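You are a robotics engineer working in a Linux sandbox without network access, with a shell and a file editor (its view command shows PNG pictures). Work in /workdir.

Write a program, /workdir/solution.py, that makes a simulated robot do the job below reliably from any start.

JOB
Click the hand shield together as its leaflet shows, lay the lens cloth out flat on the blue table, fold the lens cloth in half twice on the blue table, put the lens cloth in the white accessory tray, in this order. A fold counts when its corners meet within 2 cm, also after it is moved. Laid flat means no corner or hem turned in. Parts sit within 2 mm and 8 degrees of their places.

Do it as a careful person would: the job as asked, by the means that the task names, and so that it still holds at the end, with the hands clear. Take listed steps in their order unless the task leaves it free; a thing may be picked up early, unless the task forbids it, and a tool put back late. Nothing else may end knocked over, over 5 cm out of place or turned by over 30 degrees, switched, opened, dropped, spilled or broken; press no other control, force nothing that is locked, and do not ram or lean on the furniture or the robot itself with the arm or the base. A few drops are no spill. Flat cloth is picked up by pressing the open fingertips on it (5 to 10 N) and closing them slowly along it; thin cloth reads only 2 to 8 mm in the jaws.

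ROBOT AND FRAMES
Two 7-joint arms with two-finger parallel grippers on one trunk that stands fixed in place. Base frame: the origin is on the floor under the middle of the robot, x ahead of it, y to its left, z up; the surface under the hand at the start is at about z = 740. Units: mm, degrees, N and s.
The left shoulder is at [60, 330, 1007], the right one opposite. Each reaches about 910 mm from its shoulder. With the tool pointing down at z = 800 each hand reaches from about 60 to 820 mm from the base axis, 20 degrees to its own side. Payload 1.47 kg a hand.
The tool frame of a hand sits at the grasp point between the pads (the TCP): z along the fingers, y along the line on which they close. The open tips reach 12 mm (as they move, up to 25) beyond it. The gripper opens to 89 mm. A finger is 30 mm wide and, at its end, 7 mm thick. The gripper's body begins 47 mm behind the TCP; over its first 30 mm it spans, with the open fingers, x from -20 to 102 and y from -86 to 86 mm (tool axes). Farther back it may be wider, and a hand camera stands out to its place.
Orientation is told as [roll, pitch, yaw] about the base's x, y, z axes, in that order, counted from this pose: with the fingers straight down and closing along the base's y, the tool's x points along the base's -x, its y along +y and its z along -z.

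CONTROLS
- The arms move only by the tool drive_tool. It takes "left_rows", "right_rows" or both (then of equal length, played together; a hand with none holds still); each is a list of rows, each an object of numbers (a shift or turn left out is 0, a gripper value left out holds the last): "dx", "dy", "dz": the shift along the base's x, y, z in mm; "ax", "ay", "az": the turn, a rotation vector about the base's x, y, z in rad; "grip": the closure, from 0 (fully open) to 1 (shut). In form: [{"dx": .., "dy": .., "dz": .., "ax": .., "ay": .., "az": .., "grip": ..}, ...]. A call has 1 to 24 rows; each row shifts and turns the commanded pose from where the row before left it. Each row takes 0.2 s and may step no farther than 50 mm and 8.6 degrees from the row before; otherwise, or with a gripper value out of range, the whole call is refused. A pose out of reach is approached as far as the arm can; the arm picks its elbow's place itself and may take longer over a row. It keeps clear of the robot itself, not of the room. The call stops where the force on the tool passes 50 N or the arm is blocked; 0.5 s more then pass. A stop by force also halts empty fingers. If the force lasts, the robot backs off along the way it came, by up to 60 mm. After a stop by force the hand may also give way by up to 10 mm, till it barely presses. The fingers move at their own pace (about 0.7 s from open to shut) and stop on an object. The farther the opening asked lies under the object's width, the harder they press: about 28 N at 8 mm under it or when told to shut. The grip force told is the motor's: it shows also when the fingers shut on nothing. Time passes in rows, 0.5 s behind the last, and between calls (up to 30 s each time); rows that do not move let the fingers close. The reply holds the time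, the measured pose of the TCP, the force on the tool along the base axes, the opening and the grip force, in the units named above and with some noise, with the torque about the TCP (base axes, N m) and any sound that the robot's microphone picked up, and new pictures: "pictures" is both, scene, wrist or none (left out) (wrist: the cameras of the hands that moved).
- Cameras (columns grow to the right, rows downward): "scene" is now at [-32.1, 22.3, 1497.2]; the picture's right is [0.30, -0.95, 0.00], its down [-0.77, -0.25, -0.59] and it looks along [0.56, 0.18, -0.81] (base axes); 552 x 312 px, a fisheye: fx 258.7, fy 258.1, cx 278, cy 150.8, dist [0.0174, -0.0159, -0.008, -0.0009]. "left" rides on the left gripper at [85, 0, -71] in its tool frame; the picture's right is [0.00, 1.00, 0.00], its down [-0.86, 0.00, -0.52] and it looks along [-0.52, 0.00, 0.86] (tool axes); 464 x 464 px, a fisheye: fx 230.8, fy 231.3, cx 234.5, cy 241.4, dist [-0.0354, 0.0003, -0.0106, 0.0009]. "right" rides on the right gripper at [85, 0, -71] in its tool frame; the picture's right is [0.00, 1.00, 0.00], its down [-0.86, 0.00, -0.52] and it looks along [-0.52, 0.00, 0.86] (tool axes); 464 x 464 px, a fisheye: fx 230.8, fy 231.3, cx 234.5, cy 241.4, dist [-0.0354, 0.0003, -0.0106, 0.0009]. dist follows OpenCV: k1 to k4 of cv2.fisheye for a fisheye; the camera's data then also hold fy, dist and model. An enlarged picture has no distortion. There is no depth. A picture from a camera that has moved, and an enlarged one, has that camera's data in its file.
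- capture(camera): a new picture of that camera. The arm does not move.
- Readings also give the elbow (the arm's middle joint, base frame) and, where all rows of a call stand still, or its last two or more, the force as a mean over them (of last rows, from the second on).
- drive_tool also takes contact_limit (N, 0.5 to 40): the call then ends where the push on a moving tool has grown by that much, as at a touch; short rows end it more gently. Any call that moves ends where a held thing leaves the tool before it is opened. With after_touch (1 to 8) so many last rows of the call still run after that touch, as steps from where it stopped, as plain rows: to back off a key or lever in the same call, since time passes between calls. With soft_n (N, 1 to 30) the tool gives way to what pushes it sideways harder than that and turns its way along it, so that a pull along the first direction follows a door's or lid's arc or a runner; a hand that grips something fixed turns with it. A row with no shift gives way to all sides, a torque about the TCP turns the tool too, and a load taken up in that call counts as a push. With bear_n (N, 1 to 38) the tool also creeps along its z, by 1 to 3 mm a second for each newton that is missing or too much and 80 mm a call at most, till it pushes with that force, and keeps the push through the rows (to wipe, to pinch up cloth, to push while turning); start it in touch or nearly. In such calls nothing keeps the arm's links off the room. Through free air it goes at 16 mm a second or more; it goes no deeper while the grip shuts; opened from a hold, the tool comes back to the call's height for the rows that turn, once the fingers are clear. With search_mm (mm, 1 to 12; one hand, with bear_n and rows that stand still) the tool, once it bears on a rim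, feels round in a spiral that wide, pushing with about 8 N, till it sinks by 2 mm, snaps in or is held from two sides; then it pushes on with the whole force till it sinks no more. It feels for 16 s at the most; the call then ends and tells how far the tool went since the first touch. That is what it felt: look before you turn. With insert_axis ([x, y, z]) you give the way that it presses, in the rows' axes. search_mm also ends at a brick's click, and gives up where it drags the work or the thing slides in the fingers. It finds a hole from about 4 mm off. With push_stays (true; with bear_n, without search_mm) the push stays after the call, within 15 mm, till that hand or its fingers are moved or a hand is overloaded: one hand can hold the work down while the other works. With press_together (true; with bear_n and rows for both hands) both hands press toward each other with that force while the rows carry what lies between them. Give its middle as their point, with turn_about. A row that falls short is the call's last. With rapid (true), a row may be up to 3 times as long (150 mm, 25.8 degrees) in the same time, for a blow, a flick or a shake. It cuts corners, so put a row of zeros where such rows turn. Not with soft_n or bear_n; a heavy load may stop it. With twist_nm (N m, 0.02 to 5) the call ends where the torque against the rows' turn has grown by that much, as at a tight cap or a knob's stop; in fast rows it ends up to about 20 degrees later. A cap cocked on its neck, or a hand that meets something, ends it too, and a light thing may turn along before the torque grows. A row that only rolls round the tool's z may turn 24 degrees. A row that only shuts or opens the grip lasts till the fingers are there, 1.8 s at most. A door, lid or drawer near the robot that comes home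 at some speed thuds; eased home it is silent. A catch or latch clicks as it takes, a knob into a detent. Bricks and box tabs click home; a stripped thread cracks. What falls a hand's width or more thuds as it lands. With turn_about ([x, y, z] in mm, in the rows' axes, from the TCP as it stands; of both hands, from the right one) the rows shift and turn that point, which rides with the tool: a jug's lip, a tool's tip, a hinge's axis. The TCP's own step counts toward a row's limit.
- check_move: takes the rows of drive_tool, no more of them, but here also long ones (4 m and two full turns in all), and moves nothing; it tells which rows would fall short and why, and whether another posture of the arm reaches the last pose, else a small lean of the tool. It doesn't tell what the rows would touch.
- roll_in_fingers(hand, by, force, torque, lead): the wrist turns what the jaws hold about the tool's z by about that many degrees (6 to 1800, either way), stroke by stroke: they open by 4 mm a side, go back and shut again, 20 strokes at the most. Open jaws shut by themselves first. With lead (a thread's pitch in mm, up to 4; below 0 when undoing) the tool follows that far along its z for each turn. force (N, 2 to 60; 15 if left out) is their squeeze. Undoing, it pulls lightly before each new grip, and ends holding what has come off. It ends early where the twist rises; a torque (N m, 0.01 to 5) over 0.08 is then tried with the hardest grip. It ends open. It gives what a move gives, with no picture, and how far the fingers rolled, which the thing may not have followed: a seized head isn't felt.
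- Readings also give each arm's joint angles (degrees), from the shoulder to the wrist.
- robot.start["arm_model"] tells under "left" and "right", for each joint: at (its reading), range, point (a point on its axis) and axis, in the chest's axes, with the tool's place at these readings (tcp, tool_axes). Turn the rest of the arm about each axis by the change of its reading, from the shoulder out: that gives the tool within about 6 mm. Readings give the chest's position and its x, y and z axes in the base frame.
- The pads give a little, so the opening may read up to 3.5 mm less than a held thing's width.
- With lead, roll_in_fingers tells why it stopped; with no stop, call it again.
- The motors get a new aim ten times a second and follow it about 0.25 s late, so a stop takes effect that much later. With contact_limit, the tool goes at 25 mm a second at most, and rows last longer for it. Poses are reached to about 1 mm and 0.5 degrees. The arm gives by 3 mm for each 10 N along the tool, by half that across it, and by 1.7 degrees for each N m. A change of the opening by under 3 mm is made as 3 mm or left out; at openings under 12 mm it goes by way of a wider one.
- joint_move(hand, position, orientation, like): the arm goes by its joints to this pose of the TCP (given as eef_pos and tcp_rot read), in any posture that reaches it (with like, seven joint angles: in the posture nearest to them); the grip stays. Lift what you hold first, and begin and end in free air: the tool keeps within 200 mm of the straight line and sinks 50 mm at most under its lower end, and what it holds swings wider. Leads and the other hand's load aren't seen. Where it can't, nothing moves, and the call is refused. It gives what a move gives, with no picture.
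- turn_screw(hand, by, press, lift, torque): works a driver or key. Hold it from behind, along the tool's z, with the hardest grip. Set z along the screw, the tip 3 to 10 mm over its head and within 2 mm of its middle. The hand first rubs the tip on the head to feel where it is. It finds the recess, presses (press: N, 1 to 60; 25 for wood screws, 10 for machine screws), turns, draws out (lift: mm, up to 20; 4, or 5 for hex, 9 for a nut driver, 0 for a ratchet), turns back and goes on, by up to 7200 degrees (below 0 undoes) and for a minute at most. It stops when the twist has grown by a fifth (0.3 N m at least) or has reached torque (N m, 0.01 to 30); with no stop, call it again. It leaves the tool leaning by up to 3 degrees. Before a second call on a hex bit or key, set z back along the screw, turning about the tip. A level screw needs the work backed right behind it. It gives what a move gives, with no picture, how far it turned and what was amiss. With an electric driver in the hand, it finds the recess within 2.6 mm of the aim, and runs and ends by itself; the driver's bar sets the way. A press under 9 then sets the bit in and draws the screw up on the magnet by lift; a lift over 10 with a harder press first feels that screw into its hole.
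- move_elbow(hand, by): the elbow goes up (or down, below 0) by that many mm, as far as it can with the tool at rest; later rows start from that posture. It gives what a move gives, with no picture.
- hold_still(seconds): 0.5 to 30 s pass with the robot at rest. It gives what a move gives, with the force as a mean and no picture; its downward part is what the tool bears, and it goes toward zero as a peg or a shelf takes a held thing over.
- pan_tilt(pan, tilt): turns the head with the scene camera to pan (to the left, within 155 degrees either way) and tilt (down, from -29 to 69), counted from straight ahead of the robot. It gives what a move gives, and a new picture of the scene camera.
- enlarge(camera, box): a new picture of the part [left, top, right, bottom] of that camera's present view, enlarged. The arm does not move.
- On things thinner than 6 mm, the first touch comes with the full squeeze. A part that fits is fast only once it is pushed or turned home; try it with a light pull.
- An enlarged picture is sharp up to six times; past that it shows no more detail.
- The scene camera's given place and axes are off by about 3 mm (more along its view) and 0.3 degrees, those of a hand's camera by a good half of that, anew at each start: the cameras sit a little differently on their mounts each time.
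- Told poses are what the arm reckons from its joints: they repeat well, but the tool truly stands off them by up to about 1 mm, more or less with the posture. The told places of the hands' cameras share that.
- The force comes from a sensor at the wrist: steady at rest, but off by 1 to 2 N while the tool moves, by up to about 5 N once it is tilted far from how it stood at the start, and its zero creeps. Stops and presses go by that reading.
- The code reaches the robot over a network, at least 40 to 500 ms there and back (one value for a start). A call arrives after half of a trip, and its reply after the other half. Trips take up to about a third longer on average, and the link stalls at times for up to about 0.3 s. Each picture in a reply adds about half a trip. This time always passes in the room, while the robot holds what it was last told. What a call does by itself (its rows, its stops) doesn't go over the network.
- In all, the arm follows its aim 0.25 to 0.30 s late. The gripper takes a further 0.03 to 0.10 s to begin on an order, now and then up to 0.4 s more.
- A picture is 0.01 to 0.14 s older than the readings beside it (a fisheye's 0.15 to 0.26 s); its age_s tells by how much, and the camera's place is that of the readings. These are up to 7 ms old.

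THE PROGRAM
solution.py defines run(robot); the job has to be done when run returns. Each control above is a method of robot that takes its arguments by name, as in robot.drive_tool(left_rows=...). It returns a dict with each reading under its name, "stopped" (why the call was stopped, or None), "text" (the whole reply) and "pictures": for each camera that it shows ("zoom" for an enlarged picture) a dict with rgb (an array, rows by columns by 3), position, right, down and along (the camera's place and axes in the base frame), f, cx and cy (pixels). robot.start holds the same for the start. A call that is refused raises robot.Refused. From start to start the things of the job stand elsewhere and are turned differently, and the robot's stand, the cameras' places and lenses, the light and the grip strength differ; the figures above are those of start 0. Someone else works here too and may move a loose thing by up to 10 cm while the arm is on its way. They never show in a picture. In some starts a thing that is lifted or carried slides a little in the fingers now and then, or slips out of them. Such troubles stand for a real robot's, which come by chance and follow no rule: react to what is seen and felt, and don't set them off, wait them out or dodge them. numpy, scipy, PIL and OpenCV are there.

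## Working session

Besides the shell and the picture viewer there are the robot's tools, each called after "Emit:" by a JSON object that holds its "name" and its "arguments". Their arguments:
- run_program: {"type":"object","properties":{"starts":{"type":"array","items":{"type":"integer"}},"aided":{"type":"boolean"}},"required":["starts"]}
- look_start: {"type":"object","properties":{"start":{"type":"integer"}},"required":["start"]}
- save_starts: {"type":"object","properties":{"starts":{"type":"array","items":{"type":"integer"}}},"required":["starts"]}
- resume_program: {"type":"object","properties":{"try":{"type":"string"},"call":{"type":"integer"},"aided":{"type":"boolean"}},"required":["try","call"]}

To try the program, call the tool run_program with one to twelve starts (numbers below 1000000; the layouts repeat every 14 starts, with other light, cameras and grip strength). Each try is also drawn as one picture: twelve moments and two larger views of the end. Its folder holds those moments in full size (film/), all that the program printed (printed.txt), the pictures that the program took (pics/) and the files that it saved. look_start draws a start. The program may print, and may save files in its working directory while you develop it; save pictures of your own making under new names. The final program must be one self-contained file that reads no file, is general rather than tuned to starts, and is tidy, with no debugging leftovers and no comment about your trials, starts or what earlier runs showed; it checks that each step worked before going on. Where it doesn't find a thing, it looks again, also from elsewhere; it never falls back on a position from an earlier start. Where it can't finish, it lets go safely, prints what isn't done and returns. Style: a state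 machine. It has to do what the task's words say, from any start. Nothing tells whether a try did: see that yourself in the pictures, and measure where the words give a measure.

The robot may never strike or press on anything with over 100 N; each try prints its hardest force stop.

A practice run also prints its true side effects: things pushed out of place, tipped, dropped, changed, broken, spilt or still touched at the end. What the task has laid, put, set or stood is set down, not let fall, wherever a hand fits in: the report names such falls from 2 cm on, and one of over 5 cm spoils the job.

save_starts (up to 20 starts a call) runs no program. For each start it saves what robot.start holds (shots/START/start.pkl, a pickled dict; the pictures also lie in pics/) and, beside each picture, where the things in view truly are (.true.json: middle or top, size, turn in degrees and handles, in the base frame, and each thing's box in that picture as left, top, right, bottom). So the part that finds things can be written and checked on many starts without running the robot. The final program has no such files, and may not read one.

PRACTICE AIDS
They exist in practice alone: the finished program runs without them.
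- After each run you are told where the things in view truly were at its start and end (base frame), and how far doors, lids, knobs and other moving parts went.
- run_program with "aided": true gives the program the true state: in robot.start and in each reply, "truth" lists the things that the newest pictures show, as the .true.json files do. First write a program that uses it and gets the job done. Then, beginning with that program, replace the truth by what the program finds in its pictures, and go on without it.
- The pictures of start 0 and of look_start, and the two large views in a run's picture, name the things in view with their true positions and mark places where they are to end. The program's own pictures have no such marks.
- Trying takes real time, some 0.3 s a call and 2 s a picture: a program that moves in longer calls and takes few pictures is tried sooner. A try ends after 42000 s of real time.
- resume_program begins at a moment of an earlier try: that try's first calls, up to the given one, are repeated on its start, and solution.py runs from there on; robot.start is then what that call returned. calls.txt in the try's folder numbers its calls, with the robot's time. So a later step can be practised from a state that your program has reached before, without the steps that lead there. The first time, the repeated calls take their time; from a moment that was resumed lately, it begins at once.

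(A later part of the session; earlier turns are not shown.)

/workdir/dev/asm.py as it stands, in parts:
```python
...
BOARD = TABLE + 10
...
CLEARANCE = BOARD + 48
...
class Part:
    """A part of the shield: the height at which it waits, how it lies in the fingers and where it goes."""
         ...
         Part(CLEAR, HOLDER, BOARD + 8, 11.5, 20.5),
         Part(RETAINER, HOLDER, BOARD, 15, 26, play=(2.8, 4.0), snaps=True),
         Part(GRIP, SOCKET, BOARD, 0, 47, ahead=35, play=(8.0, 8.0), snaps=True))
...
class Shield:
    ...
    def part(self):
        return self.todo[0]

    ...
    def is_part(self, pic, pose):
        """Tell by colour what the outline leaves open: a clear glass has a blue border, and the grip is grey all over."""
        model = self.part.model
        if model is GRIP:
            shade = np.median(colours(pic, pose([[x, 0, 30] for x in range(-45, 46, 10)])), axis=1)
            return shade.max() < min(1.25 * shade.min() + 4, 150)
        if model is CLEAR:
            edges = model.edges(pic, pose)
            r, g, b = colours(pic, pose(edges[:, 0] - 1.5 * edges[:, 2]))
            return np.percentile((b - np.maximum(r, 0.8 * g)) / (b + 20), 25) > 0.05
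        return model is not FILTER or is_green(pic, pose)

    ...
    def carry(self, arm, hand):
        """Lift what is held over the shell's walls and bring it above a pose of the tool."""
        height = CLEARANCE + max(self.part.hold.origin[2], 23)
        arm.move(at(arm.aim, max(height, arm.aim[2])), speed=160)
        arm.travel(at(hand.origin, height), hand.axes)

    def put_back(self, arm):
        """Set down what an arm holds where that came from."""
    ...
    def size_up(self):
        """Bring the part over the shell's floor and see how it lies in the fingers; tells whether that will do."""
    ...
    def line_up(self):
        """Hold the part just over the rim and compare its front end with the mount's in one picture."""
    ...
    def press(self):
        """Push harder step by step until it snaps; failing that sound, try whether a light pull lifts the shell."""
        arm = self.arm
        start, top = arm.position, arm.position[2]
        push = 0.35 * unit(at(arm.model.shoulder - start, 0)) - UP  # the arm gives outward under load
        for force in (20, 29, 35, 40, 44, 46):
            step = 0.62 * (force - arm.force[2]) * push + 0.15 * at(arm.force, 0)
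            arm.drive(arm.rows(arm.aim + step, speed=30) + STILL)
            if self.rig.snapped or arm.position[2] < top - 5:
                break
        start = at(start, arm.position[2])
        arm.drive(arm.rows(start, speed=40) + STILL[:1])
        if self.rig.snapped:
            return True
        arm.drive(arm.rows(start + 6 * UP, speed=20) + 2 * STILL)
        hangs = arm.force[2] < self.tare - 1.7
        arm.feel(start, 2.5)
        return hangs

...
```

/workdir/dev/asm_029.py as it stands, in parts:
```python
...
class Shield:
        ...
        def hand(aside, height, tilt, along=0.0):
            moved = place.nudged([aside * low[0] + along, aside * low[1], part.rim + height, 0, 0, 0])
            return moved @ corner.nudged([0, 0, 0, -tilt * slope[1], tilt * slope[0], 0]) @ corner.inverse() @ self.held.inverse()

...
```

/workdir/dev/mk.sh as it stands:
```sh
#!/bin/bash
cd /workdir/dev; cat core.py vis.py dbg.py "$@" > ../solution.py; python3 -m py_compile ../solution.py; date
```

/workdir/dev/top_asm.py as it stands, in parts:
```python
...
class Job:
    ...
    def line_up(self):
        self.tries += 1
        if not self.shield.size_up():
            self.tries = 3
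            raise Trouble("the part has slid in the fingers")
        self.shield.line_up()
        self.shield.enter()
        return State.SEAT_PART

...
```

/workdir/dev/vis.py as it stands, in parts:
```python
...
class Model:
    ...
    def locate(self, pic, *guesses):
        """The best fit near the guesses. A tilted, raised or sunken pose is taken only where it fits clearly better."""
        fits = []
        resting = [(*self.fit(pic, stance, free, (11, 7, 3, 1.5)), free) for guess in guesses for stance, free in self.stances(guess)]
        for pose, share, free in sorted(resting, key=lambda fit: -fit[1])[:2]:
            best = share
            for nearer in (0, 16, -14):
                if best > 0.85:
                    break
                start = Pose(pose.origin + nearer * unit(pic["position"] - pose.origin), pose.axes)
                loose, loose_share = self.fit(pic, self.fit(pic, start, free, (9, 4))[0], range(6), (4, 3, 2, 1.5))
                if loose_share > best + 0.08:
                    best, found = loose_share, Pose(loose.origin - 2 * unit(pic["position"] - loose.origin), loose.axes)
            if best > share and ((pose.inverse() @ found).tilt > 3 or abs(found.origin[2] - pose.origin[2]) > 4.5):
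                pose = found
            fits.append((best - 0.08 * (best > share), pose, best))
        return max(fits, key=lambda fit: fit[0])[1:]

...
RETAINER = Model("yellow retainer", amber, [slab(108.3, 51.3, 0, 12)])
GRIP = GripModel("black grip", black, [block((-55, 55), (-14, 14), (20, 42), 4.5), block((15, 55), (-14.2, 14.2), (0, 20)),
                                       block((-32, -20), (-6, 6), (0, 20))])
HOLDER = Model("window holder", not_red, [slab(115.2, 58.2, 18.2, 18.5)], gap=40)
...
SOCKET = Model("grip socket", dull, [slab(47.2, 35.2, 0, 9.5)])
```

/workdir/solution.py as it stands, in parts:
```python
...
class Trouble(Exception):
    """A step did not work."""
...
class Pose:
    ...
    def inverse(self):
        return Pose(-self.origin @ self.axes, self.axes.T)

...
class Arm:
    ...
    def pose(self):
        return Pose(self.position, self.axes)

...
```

View /workdir/pics/m.png

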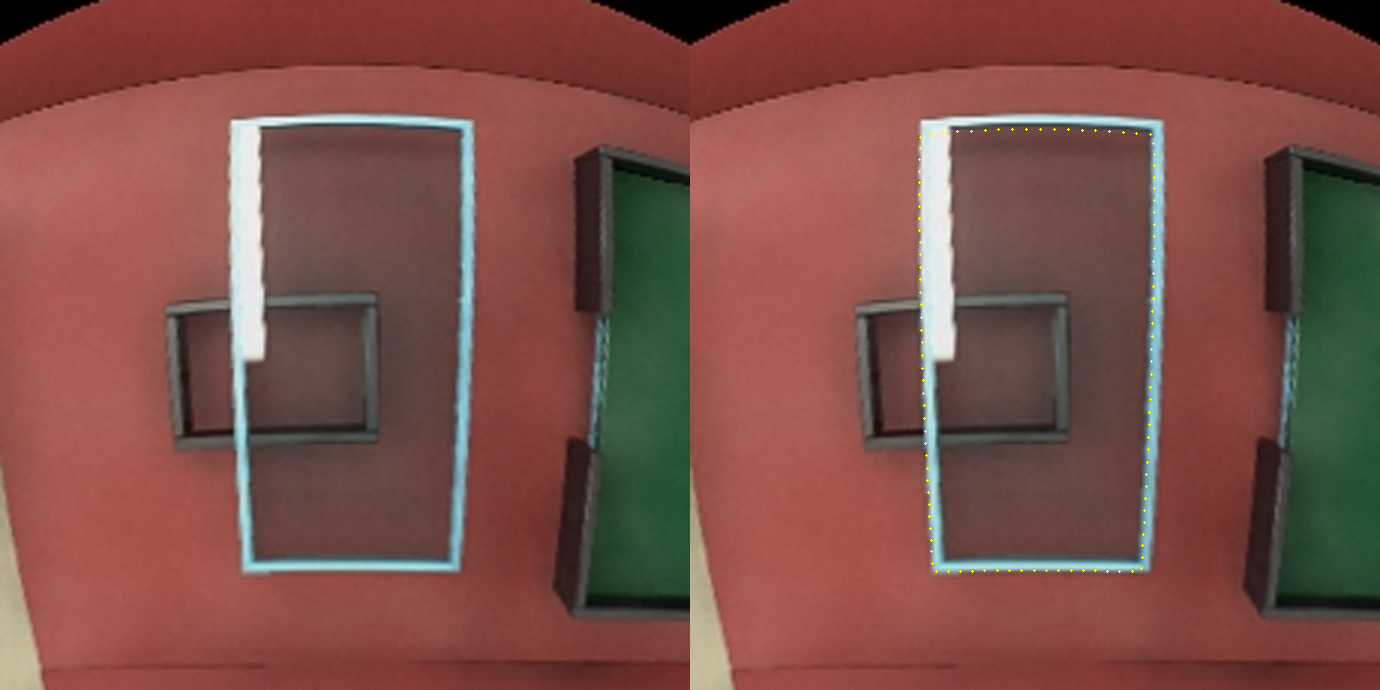

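```bash
cd /workdir/dev; python3 - <<'E'
s=open('vis.py').read()
s=s.replace('''            if best > share and ((pose.inverse() @ found).tilt > 3 or abs(found.origin[2] - pose.origin[2]) > 4.5):
''','''            if best > share and max((pose.inverse() @ found).tilt, abs(found.origin[2] - pose.origin[2])) > (3 if best > 0.9 else 6):
''')
open('vis.py','w').write(s)
s=open('asm.py').read()
s=s.replace("Part(RETAINER, HOLDER, BOARD, 15, 26,","Part(RETAINER, HOLDER, BOARD, 15, 27.8,")
s=s.replace("return np.percentile((b - np.maximum(r, 0.8 * g)) / (b + 20), 25) > 0.05","return np.percentile((b - np.maximum(r, 0.8 * g)) / (b + 20), 35) > 0.05")
s=s.replace("for force in (20, 29, 35, 40, 44, 46):","for force in (20, 29, 35, 40, 43):")
s=s.replace('''        height = CLEARANCE + max(self.part.hold.origin[2], 23)
''','''        height = CLEARANCE + max(self.part.hold.origin[2], 23)
        ways = self.mounts[SOCKET].inverse()([arm.aim, hand.origin])
        if self.part.model is GRIP and ways[:, 0].max() < 10 and np.abs(ways[:, 1]).max() < 60:
            height -= 22  # it passes through the shell's open end
''')
open('asm.py','w').write(s)
s=open('top_asm.py').read()
s=s.replace('''        self.tries += 1
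        if not self.shield.size_up():
            self.tries = 3
            raise Trouble("the part has slid in the fingers")
        self.shield.line_up()
''','''        tries, self.tries = self.tries, 3
        if not self.shield.size_up():
            raise Trouble("the part has slid in the fingers")
        self.shield.line_up()
        self.tries = tries + 1
''')
open('top_asm.py','w').write(s)
E
./mk.sh asm.py top_asm.py; cp ../solution.py asm_only_032.py; cat shape.py sh2.py cl3.py
```

```text
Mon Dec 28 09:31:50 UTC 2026
TABLE = 740.0
TIP = 25.0
CLOTH = 293.0
PINCH = 32.0
OPT = {}

def yellow(rgb):
    c = cv2.GaussianBlur(rgb, (3, 3), 0).astype(float)
    r, g, b = c[..., 0], c[..., 1], c[..., 2]
    return (g - b > 0.16 * g + 4) & (g > 0.7 * r) & (r > 0.95 * g) & ((g - b > 0.36 * g) | (r > 245))

def largest(mask):
    labels, count = ndimage.label(mask)
    return labels == 1 + np.argmax(ndimage.sum(mask, labels, range(1, count + 1))) if count else mask

class Shape:
    """The cloth's outline in a plan."""
    def __init__(self, plan, zone=True):
        self.plan = plan
        c = cv2.GaussianBlur(plan.rgb, (3, 3), 0).astype(float)
        sure = largest(ndimage.binary_opening(yellow(plan.rgb) & plan.seen & zone, iterations=2))
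        pale = (c[..., 0] - c[..., 2] > 4) & (c[..., 1] > 0.7 * c[..., 0]) & plan.seen & zone
        self.mask = ndimage.binary_fill_holes(ndimage.binary_dilation(sure, iterations=int(6 / plan.step), mask=pale | sure))
        self.area = self.mask.sum() * plan.step ** 2
        if self.area < 200: raise Trouble("no cloth in view")
        self.outline = plan.place(max(cv2.findContours(self.mask.astype(np.uint8), cv2.RETR_EXTERNAL, cv2.CHAIN_APPROX_NONE)[0], key=len)[:, 0])
        self.middle = np.array([plan.x[self.mask].mean(), plan.y[self.mask].mean()])

    def extreme(self, way, near=None, radius=1e9):
        o = self.outline
        if near is not None:
            d = np.linalg.norm(o - near, axis=1)
            o = o[d <= max(radius, d.min() + 10)]
        return o[np.argmax(o @ way)]

    def inward(self, tip, radius=45):
        m = self.mask & (np.hypot(self.plan.x - tip[0], self.plan.y - tip[1]) < radius)
        return unit([self.plan.x[m].mean() - tip[0], self.plan.y[m].mean() - tip[1]])

    def angle(self, tip, radius=45):
        m = self.mask & (np.hypot(self.plan.x - tip[0], self.plan.y - tip[1]) < radius)
        return 360 * m.sum() * self.plan.step ** 2 / (math.pi * radius ** 2)

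    def foothold(self, target, opening, yaw, side=1, cover=0.92, allowed=True):
        """The place nearest to the target at which the low edges of both fingertips stand on the cloth."""
        plan = self.plan
        n = int((opening / 2 + 16) / plan.step); i, j = np.mgrid[-n:n + 1, -n:n + 1] * plan.step
        a, c = heading(yaw - 180) * side, heading(yaw + 90)
        u, v = i * a[0] + j * a[1], i * c[0] + j * c[1]
        ok = self.mask & allowed
        for s in (-1, 1):
            k = ((u >= -2) & (u <= 6) & (s * v >= opening / 2 - 2) & (s * v <= opening / 2 + 7)).astype(np.float32)
            ok &= cv2.filter2D(self.mask.astype(np.float32), -1, k / k.sum(), borderType=cv2.BORDER_CONSTANT) >= cover
        d = np.where(ok, np.hypot(plan.x - target[0], plan.y - target[1]), 1e9)
        q = np.unravel_index(np.argmin(d), d.shape)
        return np.array([plan.x[q], plan.y[q]]) if ok.any() else None

    def corners(self):
        """Near right, near left, far left, far right."""
        slant = wrap(cv2.minAreaRect(self.outline.astype(np.float32))[2], 90)
        return [self.extreme(heading(slant + a)) for a in (-135, 135, 45, -45)]

    def bow(self, a, b):
        """How far the outline strays from the line between two of its points."""
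        i, j = sorted(np.argmin(np.linalg.norm(self.outline - p, axis=1)) for p in (a, b))
        part = min(self.outline[i:j + 1], np.r_[self.outline[j:], self.outline[:i + 1]], key=len)
        way = unit(b - a)
        return float(np.abs((part - a) @ [way[1], -way[0]]).max())

def _rectangle(self):
    slant = wrap(cv2.minAreaRect(self.outline.astype(np.float32))[2], 90)
    for _ in range(3):
        axes = np.array([heading(slant), heading(slant + 90)])
        local = (self.outline - self.middle) @ axes.T
        ends, turns, weights = np.zeros((2, 2)), [], []
        for k in range(2):
            for j, sign in enumerate((-1, 1)):
                along, across = local[:, 1 - k], local[:, k]
                part = (np.abs(along) < 0.7 * np.abs(along).max()) & (sign * across > 0.5 * (sign * across).max())
                ends[k, j] = np.median(across[part])
                turns.append(np.polyfit(along[part], across[part], 1)[0] * (2 * k - 1)); weights.append(part.sum() ** 2)
        slant += math.degrees(np.average(turns, weights=weights))
    return [self.middle + np.array([ends[0, i], ends[1, j]]) @ axes for i, j in ((0, 0), (0, 1), (1, 1), (1, 0))]
Shape.rectangle = _rectangle
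def _gap(self, p):
    return max(0.0, -cv2.pointPolygonTest(self.outline.astype(np.float32), (float(p[0]), float(p[1])), True))
Shape.gap = _gap
def report(shape, tag):
    c = shape.rectangle()
    log(tag, 'area %.3f' % (shape.area / CLOTH ** 2), np.round(c).astype(int).tolist(), 'size', round(length(c[3] - c[0])), round(length(c[1] - c[0])), 'corner gaps', [round(shape.gap(p)) for p in c],
        'side gaps', [round(max(shape.gap(c[i] + s * (c[i - 1] - c[i])) for s in np.linspace(.15, .85, 12))) for i in range(4)])
    return c

def azimuth(arm, p): return bearing(np.asarray(p[:2]) - arm.model.shoulder[:2])

def stance(tip, yaw, lean=0.0, toward=0.0):
    return np.r_[tip, yaw, lean * heading(toward)]

def wrist_distance(arm, tip, along):
    d = np.asarray(tip) - 272 * along - arm.model.shoulder
    return length(d - 76 * unit(d - along * (d @ along)))

def pose_at(arm, s):
    out, best = heading(azimuth(arm, s)), None
    for extra in range(70):
        lean = s[4:] + extra * out
        axes = tool(s[3], length(lean), bearing(lean))
        d = wrist_distance(arm, s[:3], axes[:, 2])
        if best is None or d < best[0] - 0.3: best = d, axes
        if d <= 622: break
    return s[:3] - TIP * best[1][:, 2], best[1]

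def stance_of(arm, near=180.0):
    z = arm.aim_axes[:, 2]
    lean, toward = math.degrees(math.acos(min(1, -z[2]))), bearing(z)
    x = turn(at(heading(toward - 90), 0), -lean) @ arm.aim_axes[:, 0]
    return stance(arm.aim + TIP * z, near + wrap(bearing(x) + 180 - near), lean, toward)

def tip_of(arm): return arm.aim + TIP * arm.aim_axes[:, 2]

def path_rows(paths, speed=220.0, opening=None):
    plan = {a: [] for a in paths}
    last = {a: stance_of(a, p[0][3]) for a, p in paths.items()}
    for k in range(len(next(iter(paths.values())))):
        steps = {a: p[k] - last[a] for a, p in paths.items()}
        n = max(max(math.ceil(length(d[:3]) / (0.2 * speed)), math.ceil(length(d[3:]) / 7.8), 1) for d in steps.values())
        for s in np.arange(1, n + 1) / n:
            poses = {a: pose_at(a, last[a] + s * d) for a, d in steps.items()}
            c = max(max(math.ceil(length(P - a.aim) / 49.5), math.ceil(length(rotvec(R @ a.aim_axes.T)) / 0.148), 1) for a, (P, R) in poses.items())
            for a, (P, R) in poses.items(): plan[a] += a.rows(P, R, opening, count=c)
        last = {a: p[k] for a, p in paths.items()}
    return plan

def follow(rig, paths, speed=220.0, opening=None, **options):
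    return rig.drive(path_rows(paths, speed, opening), **options)

def shifted(s, dx=0.0, dy=0.0, dz=0.0):
    return s + [dx, dy, dz, 0, 0, 0]

def backed(s, by):
    return shifted(s, *(-by * tool(0, length(s[4:]), bearing(s[4:]))[:, 2]))

def go(arm, s, opening=None):
    P, R = pose_at(arm, s)
    if arm.passable(P, R): arm.move(P, R, opening)
    else:
        arm.travel(P + 20 * UP, R); arm.move(P, R, opening)

def look_down(rig, arm, xy, h=350, half=215, tag='', yaw=180):
    az = azimuth(arm, xy)
    if arm.name == 'right': yaw = 180 + az
    for lean in (6, 12, 20, 28, 36):
        R = tool(yaw, lean, yaw - 180)
        P = at(xy, TABLE + h) - R @ CAMERA_IN_TOOL + at(heading(yaw - 180) * h * math.tan(math.radians(8 - lean)) * 0.7, 0)
        if wrist_distance(arm, P + TIP * R[:, 2], R[:, 2]) <= 622: break
    if length(P - arm.aim) > 1: arm.travel(P, R)
    return see(rig, arm, xy, half, tag)

def see(rig, arm, xy, half, tag=''):
    arm.drive([{}])
    pic = rig.close_up(arm, square(xy, half, TABLE)) if half < 80 else rig.capture(arm.name); t = ct(rig.seen, tag)
    OPT['n'] = OPT.get('n', 0) + 1
    keep('over_%02d_%s' % (OPT['n'], tag), (pic, t, xy, half))
    return Shape(Plan(pic, xy, half + 10, TABLE + 2, 1.0 if half > 100 else 0.5))

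def peek(rig, tag, xy=None, h=150):
    pic = rig.capture('scene') if 'scene' not in rig.lenses else rig.lenses['scene']
    rig.lenses['scene'] = pic
    rig.enlarge('scene', box_round(pic, np.r_[square(xy, 180, TABLE), square(xy, 160, TABLE + h)])); ct(rig.seen, tag)

def footing(arm, contact, yaw, lean):
    """The stance in which the low edge of the fingertips stands on the contact."""
    while lean < 48 and wrist_distance(arm, at(contact, TABLE + 8) + at(13 * heading(yaw - 180), 0), tool(yaw, lean, yaw - 180)[:, 2]) > 621: lean += 1
    return stance(at(contact, TABLE) + 14 * np.sign(lean) * tool(yaw, lean, yaw - 180)[:, 0], yaw, lean, yaw - 180)

def pinch(rig, stances, opening, force=7, lift=12):
    follow(rig, {a: [backed(s, 6) + [0, 0, 24, 0, 0, 0], backed(s, 6)] for a, s in stances.items()}, opening=opening)
    rig.drive({a: [{}, {}] for a in stances}, bear_n=force)
    rig.drive({a: [{'grip': 1.0}, {}] for a in stances}, bear_n=force)
    rig.drive({a: [{'grip': 1.0, 'dz': 3.0}] + [{'dz': lift / 2}] * 2 for a in stances})
    for a, s in stances.items():
        a.sync(); log('GRIP', a.name, np.round(s), opening, '->', a.opening, a.reading('grasp_force'))

def unpinch(rig, stances, opening):
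    follow(rig, {a: [shifted(s, dz=3)] for a, s in stances.items()}, speed=80)
    rig.drive({a: [{}, {'grip': grip_for(opening)}, {}] for a in stances}, bear_n=3)
    rig.drive({a: a.rows(a.aim + 35 * UP) for a in stances})

def let_go(rig, arms, opening=26, back=70):
    rig.drive({a: a.rows(opening=opening) + [{}] + a.rows(a.aim - 30 * a.aim_axes[:, 2], speed=80) + a.rows(a.aim + (back - 30) * UP) for a in arms})

def move_tray(rig, centre, yaw, to, to_yaw):
    L = rig.left
    g = lambda c, a: np.asarray(c[:2]) - 107.5 * heading(a)
    L.travel(at(g(centre, yaw), 880), tool(yaw + 90))
    L.drive(L.rows(at(g(centre, yaw), 778), opening=34) + L.rows(opening=0))
    L.drive(L.rows(at(g(to, to_yaw), 778), tool(to_yaw + 90), speed=120) + L.rows(opening=34) + L.rows(at(g(to, to_yaw), 860)))

def span(rig):
    return length(tip_of(rig.left) - tip_of(rig.right))

class Cloth:
    def __init__(self, rig, x0, y0):
        self.rig, self.o = rig, np.array([x0, y0])
        self.L, self.R = rig.left, rig.right
        self.az = azimuth(self.R, self.o + [60, 60])

    def p(self, x, y, z=None):
        return self.o + [x, y] if z is None else at(self.o + [x, y], TABLE + z)

    def survey(self, tag):
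        return look_down(self.rig, self.L, self.p(170, 195), tag=tag)

    def holding(self):
        if min(self.L.opening, self.R.opening) < 0.5: raise Trouble('slipped')

    def follow(self, paths, speed=220.0, opening=None):
        r = follow(self.rig, paths, speed, opening)
        if r['stopped']: raise Trouble(r['stopped'])

    def park_right(self):
        s = stance_of(self.R, 220)
        if s[1] < self.o[1] - 200 and s[2] > TABLE + 200: return
        self.follow({self.R: [shifted(s, dy=-25, dz=max(0, TABLE + 115 - s[2])), stance(self.p(10, -150, 150), s[3], 15, 90), stance(self.p(10, -230, 250), 225)]})

    def take(self, stances, opening):
        self.follow({a: [shifted(s, dz=110)] for a, s in stances.items()})
        for attempt in range(3):
            pinch(self.rig, stances, opening + 6 * attempt)
            stances = {a: s for a, s in stances.items() if a.opening < 1.2}
            if not stances: return
        raise Trouble('pinch')

    def clear_of_board(self, plan, yaw, opening):
        return (plan.y > self.o[1] + 12 + (opening / 2 + 8) * abs(heading(yaw + 90)[1])) & (plan.x > self.o[0] + 4 + (opening / 2 + 8) * abs(heading(yaw + 90)[0]))

    def take_corners(self, goals, tag, opening=40):
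        """goals: arm -> (tip, inward, yaw, lean)"""
        rig = self.rig
        for attempt in range(3):
            self.follow({a: [shifted(footing(a, tip + 25 * inward, yaw, lean), dz=95)] for a, (tip, inward, yaw, lean) in goals.items()}, opening=opening)
            stances = {}
            for a, (tip, inward, yaw, lean) in goals.items():
                shape = see(rig, a, tip + 15 * inward, 60, tag + a.name[0])
                tip = shape.extreme(-inward, tip, 40); inward = shape.inward(tip)
                g = shape.foothold(tip, opening, yaw, np.sign(lean), allowed=self.clear_of_board(shape.plan, yaw, opening))
                if g is None: raise Trouble('no foothold')
                log('corner', a.name, np.round(tip), 'angle', round(shape.angle(tip, 35)), 'inset', np.round(g - tip))
                stances[a] = footing(a, g, yaw, lean); goals[a] = tip, inward, yaw, lean
            pinch(rig, stances, opening)
            goals = {a: g for a, g in goals.items() if a.opening < 1.2}
            if not goals: return
            opening += 5
        raise Trouble('pinch')

    def kite(self, shape, way):
        rig, L, R = self.rig, self.L, self.R
        tip = shape.extreme(heading(way))
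        for regrip in range(2):
            g = shape.foothold(tip, 42, 180, allowed=self.clear_of_board(shape.plan, 180, 42))
            if g is None: raise Trouble('no foothold')
            self.take({L: footing(L, g, 180, 8)}, 42)
            side = 135 if OPT['along'] == 0 else 95
            self.follow({L: [stance(q, 180) for q in (at(g, TABLE + 200), self.p(0, 90, 400), self.p(-70, 70, 380), self.p(-60, 70, 140), self.p(0, 70, 60), self.p(235, side, 60))]})
            self.follow({R: [stance(self.p(-10, -100, 150), 180 + self.az, 35, self.az), stance(self.p(0, 15, 115), 180 + self.az, 35, self.az)]})
            for step in range(6):
                if L.opening < .5: raise Trouble('slipped')
                shape = see(rig, R, self.p(80, 95), 120, 'tail')
                tip = shape.outline[np.argmax(np.linalg.norm(shape.outline - tip_of(L)[:2], axis=1))]
                if shape.outline[:, 0].min() > self.o[0] + 14: break
                self.follow({L: [shifted(stance_of(L), 25, 38 if OPT['along'] == 0 else 14, 42)]}, speed=120)
            log('tail', tip, round(length(tip - tip_of(L)[:2])))
            if length(at(tip, TABLE) - tip_of(L)) > 215: break
            let_go(rig, [L], 45); self.park_right(); shape = self.survey('short'); tip = shape.extreme(heading(-170))
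        else: raise Trouble('short kite')
        self.take_corners({R: (tip, shape.inward(tip), 180 + self.az if OPT['along'] == 0 else 270, 25)}, 'A')

    def pair(self, x, y, z, d, lean=35, left_lean=0):
        return stance(self.p(x, y, z), 180 + self.az, lean, self.az), stance(self.p(x, y + d, z), self.left_yaw, left_lean, -90)

    def both(self, pairs, speed=220.0):
        self.follow({self.R: [p[0] for p in pairs], self.L: [p[1] for p in pairs]}, speed)

    def spread(self, taut):
        rig, L, R = self.rig, self.L, self.R
        d = np.clip(span(rig) - 5, 175, 260)
        self.left_yaw = 180
        self.both([(shifted(stance_of(R, 240), dz=50), shifted(stance_of(L), dz=50)), self.pair(20, 55, 290, d, 42), self.pair(-48, 55, 280, d, 45)])
        self.holding()
        if taut and d < 250:
            r = L.move(L.aim + [0, 255 - d, 0], speed=60, contact_limit=2.0)
            log('stretched', round(d), round(span(rig)), bool(r['stopped'])); d = span(rig) - (8 if r['stopped'] else 0)
        self.both([self.pair(-48, 50, 100, d, 42), self.pair(0, 45, 58, d, 30), self.pair(290, 40, 50, d, 25)], 170)
        self.holding()

    def second_corner(self, shape):
        L, R = self.L, self.R
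        tip = shape.extreme(heading(-165)); inward = shape.inward(tip)
        log('D', tip, round(length(tip - tip_of(R)[:2])))
        if length(tip - tip_of(R)[:2]) < 195: raise Trouble('corner too near')
        self.take_corners({L: (tip, inward, 180 + np.clip(wrap(bearing(inward)), -60, 45), OPT['dlean'])}, 'D')

    def near_hem(self, shape):
        b, c = shape.extreme(heading(-135)), shape.extreme(heading(135))
        log('hem', b, c, round(length(c - b)), 'bow', round(shape.bow(b, c)), 'angles', round(shape.angle(b, 30)), round(shape.angle(c, 30)), 'area', round(shape.area / CLOTH ** 2, 2))
        if shape.area < 0.55 * CLOTH ** 2 or shape.bow(b, c) > 30 or abs(wrap(bearing(c - b) - 90)) > 30: return None
        return b, c, 272 < length(c - b) < 315 and max(shape.angle(b, 30), shape.angle(c, 30)) < 115

    def drag(self, xy, by, opening=0, force=3):
        L = self.L
        self.follow({L: [stance(at(xy, TABLE + 45), 180), stance(at(xy, TABLE + 6 - (12 if opening else 0)), 180)]} if L.opening < opening + 5 and L.opening > opening - 5 else
                    {L: [stance(at(xy, TABLE + 70), 180), stance(at(xy, TABLE + 45), 180), stance(at(xy, TABLE + 6 - (12 if opening else 0)), 180)]}, opening=opening)
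        L.drive([{}, {}] + L.rows(L.aim + at(by, 0), speed=90), bear_n=force)
        L.move(L.aim + 40 * UP)

    def lay_back(self, shape, b, c):
        rig, L, R = self.rig, self.L, self.R
        self.left_yaw = 135
        self.take_corners({R: (b, shape.inward(b), 180 + self.az, 20), L: (c, shape.inward(c), 135, OPT['dlean'])}, 'lay')
        d = span(rig) + 2
        self.both([(shifted(stance_of(R, 240), dz=30), shifted(stance_of(L), dz=30)), self.pair(150, 62, 220, d, 25), self.pair(235, 62, 300, d, 25), self.pair(265, 62, 285, d, 25)])
        self.holding()
        self.both([self.pair(245, 62, 255, d, 25), self.pair(60, 62, 60, d, 30), self.pair(0, 62, 28, d, 33), self.pair(-48, 62, 14, d, 38)], 150)
        peek(rig, 'laid0', self.p(100, 180), 60)
        rig.drive({h: h.rows(opening=45) + [{}] + h.rows(h.aim + [-8, 0, 90]) for h in (L, R)})
        self.park_right()

    def slide_on(self, shape):
        c = shape.corners(); left, right = c[2], c[3]
        goal_r, goal_l = self.p(312, max(32, min(right[1] - self.o[1], 45))), None
        goal_l = goal_r + [0, min(length(left - right), 292)]
        dl, dr = goal_l - left, goal_r - right
        log('slide', dl, dr)
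        if OPT['slide'] == 0:
            self.drag((left + right) / 2 - [25, 0], (dl + dr) / 2 - [8, 0], 88)
            shape = self.survey('slid'); c = shape.corners()
            for k, goal, inset in ((3, goal_r, [-22, 20]), (2, goal_l, [-22, -20])):
                if length(goal - c[k]) > 8: self.drag(c[k] + inset, goal - c[k])
        else:
            self.drag(left + [-22, -20], 0.4 * dl)
            self.drag(right + [-22, 20], 0.75 * dr)
            shape = self.survey('slid'); c = shape.corners()
            self.drag(c[2] + [-22, -20], goal_l - c[2])
            self.drag(c[3] + [-22, 20], goal_r - c[3])

    def measure(self, shape, tag):
        c = shape.corners()
        sides = [length(c[i] - c[i - 1]) for i in range(4)]; bows = [shape.bow(c[i], c[i - 1]) for i in range(4)]; angles = [shape.angle(p, 30) for p in c]
        log(tag, 'area', round(shape.area / CLOTH ** 2, 3), 'corners', np.round(c).astype(int).tolist(), 'sides', np.round(sides), 'bows', np.round(bows), 'angles', np.round(angles))
        return c, sides, bows, angles

    def flat(self, shape):
        c, sides, bows, angles = self.measure(shape, 'flat?')
        return shape.area > 0.92 * CLOTH ** 2 and min(sides) > 272 and max(bows) < 16 and max(angles) < 112

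    def fold_one(self, c):
        rig, L, R = self.rig, self.L, self.R
        a, b = (c[0] + c[3]) / 2, (c[1] + c[2]) / 2
        w = unit(b - a); yaw = bearing(w) + 180
        self.take({R: footing(R, a + 6 * w, yaw, 15), L: footing(L, b - 6 * w, yaw, -12)}, OPT['open1'])
        sr, sl = stance_of(R, 270), stance_of(L, 270)
        half = length(sl[:2] - sr[:2]) / 2 + 1
        start = 188 if self.o[1] > 250 else 205
        middle, goal = (sl[:2] + sr[:2]) / 2, self.p(34 + half, start)
        def both(centre, way, z, lean, right):
            return stance(at(centre - half * heading(way), TABLE + z), way + 180, right, 90), stance(at(centre + half * heading(way), TABLE + z), way + 180, lean, 90)
        way = bearing(w)
        self.both([(shifted(sr, dz=150), shifted(sl, dz=150))] + [both(middle + s * (goal - middle), way * (1 - s), 165, 10 * s, 25 + 17 * s) for s in (.2, .4, .6, .8, 1)], 150)
        self.holding()
        self.both([both(goal, 0, 140, 10, 42), both(goal - [0, 25], 0, 118, 12, 40), both(goal - [0, 138], 0, 13, 22, 26)], 100)
        let_go(rig, (L, R))

    def fold_two(self, c):
        rig, L, R = self.rig, self.L, self.R
        a, b = (c[0] + c[3]) / 2, (c[1] + c[2]) / 2
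        w = unit(b - a); yaw = bearing(w) + 180
        self.follow({L: [shifted(footing(L, b - 5 * w, yaw, -OPT['lean2']), dz=100)]})
        shape = see(rig, L, b, 45, 'E')
        o = shape.outline - b; o = o[(np.abs(o @ [w[1], -w[0]]) < 30) & (o @ w > -25)]
        log('E hem', np.round(np.percentile(o @ w, [5, 50, 95]), 1)); b = b + w * np.median(o @ w)
        edge = footing(L, b - OPT['inset'] * w, yaw, -OPT['lean2'])
        for attempt in range(3):
            pinch(rig, {L: edge}, OPT['open2'])
            keep('lift%d' % OPT['n'], (rig.enlarge('left', [150, 190, 320, 360]), b, w)); ct(rig.seen, 'E lifted'); OPT['n'] += 1
            if L.opening > 2.6: break
            if L.opening > 1.2: unpinch(rig, {L: shifted(edge, *(-10 * w))}, OPT['open2'] + 6)
        else: raise Trouble('one layer only')
        self.take({R: footing(R, a + 6 * w, yaw, 33)}, OPT['open2'])
        sr, sl = stance_of(R, 270), stance_of(L, 270)
        side = np.array([w[1], -w[0]])
        def both(along, z):
            return [np.r_[at(s[:2] + along * side, TABLE + z), s[3:]] for s in (sr, sl)]
        self.both([both(0, 165), both(50, 160)], 130)
        self.holding(); peek(rig, 'hang2', a + 70 * w)
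        self.both([both(50, 140), both(25, 118), both(-90, 16)], 100)
        rig.drive({h: h.rows(opening=26) + [{}] + h.rows(h.aim - at(40 * side, 0), speed=80) + h.rows(h.aim + 70 * UP) for h in (L, R)})

    def carry(self, c, goal, slant):
        rig, L = self.rig, self.L
        if OPT['carry'] < 2:
            w = unit(c[2] - c[0]); contact, lean, opening, hang, half = c[0] + 34 * w, (-12, -28)[OPT['carry']], 40, 188, 102 - 20
            way = heading(slant + 135)
        else:
            m = (c[0] + c[1]) / 2; w = unit((c[2] + c[3]) / 2 - m); contact, lean, opening, hang, half = m + 6 * w, 15, 40, 150, 72 - 20
            way = heading(slant + 90)
        self.take({L: footing(L, contact, bearing(w) + 180, lean)}, opening)
        floor = TABLE + 4; yaw = bearing(way) + 180; s = stance_of(L, 200); start = goal + (hang + 12 - half) * way * (1 if OPT['carry'] < 2 else 0.72)
        self.follow({L: [stance(at(contact + 60 * w, TABLE + hang + 50), s[3], -25, s[3] - 180), stance(at(start, TABLE + hang + 55), yaw, -25, yaw - 180)]}, speed=130)
        peek(rig, 'carried', goal, 220)
        self.follow({L: [stance(at(start, floor + hang), yaw, -25, yaw - 180), stance(at(goal - half * way, floor + 16), yaw, min(lean, -8) if lean < 0 else lean, yaw - 180)]}, speed=100)
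        unpinch(rig, {L: shifted(footing(L, goal - (half + 14 * np.sign(lean)) * way, yaw, lean), dz=5)}, opening + 6)
        L.move(L.aim + 60 * UP)
```

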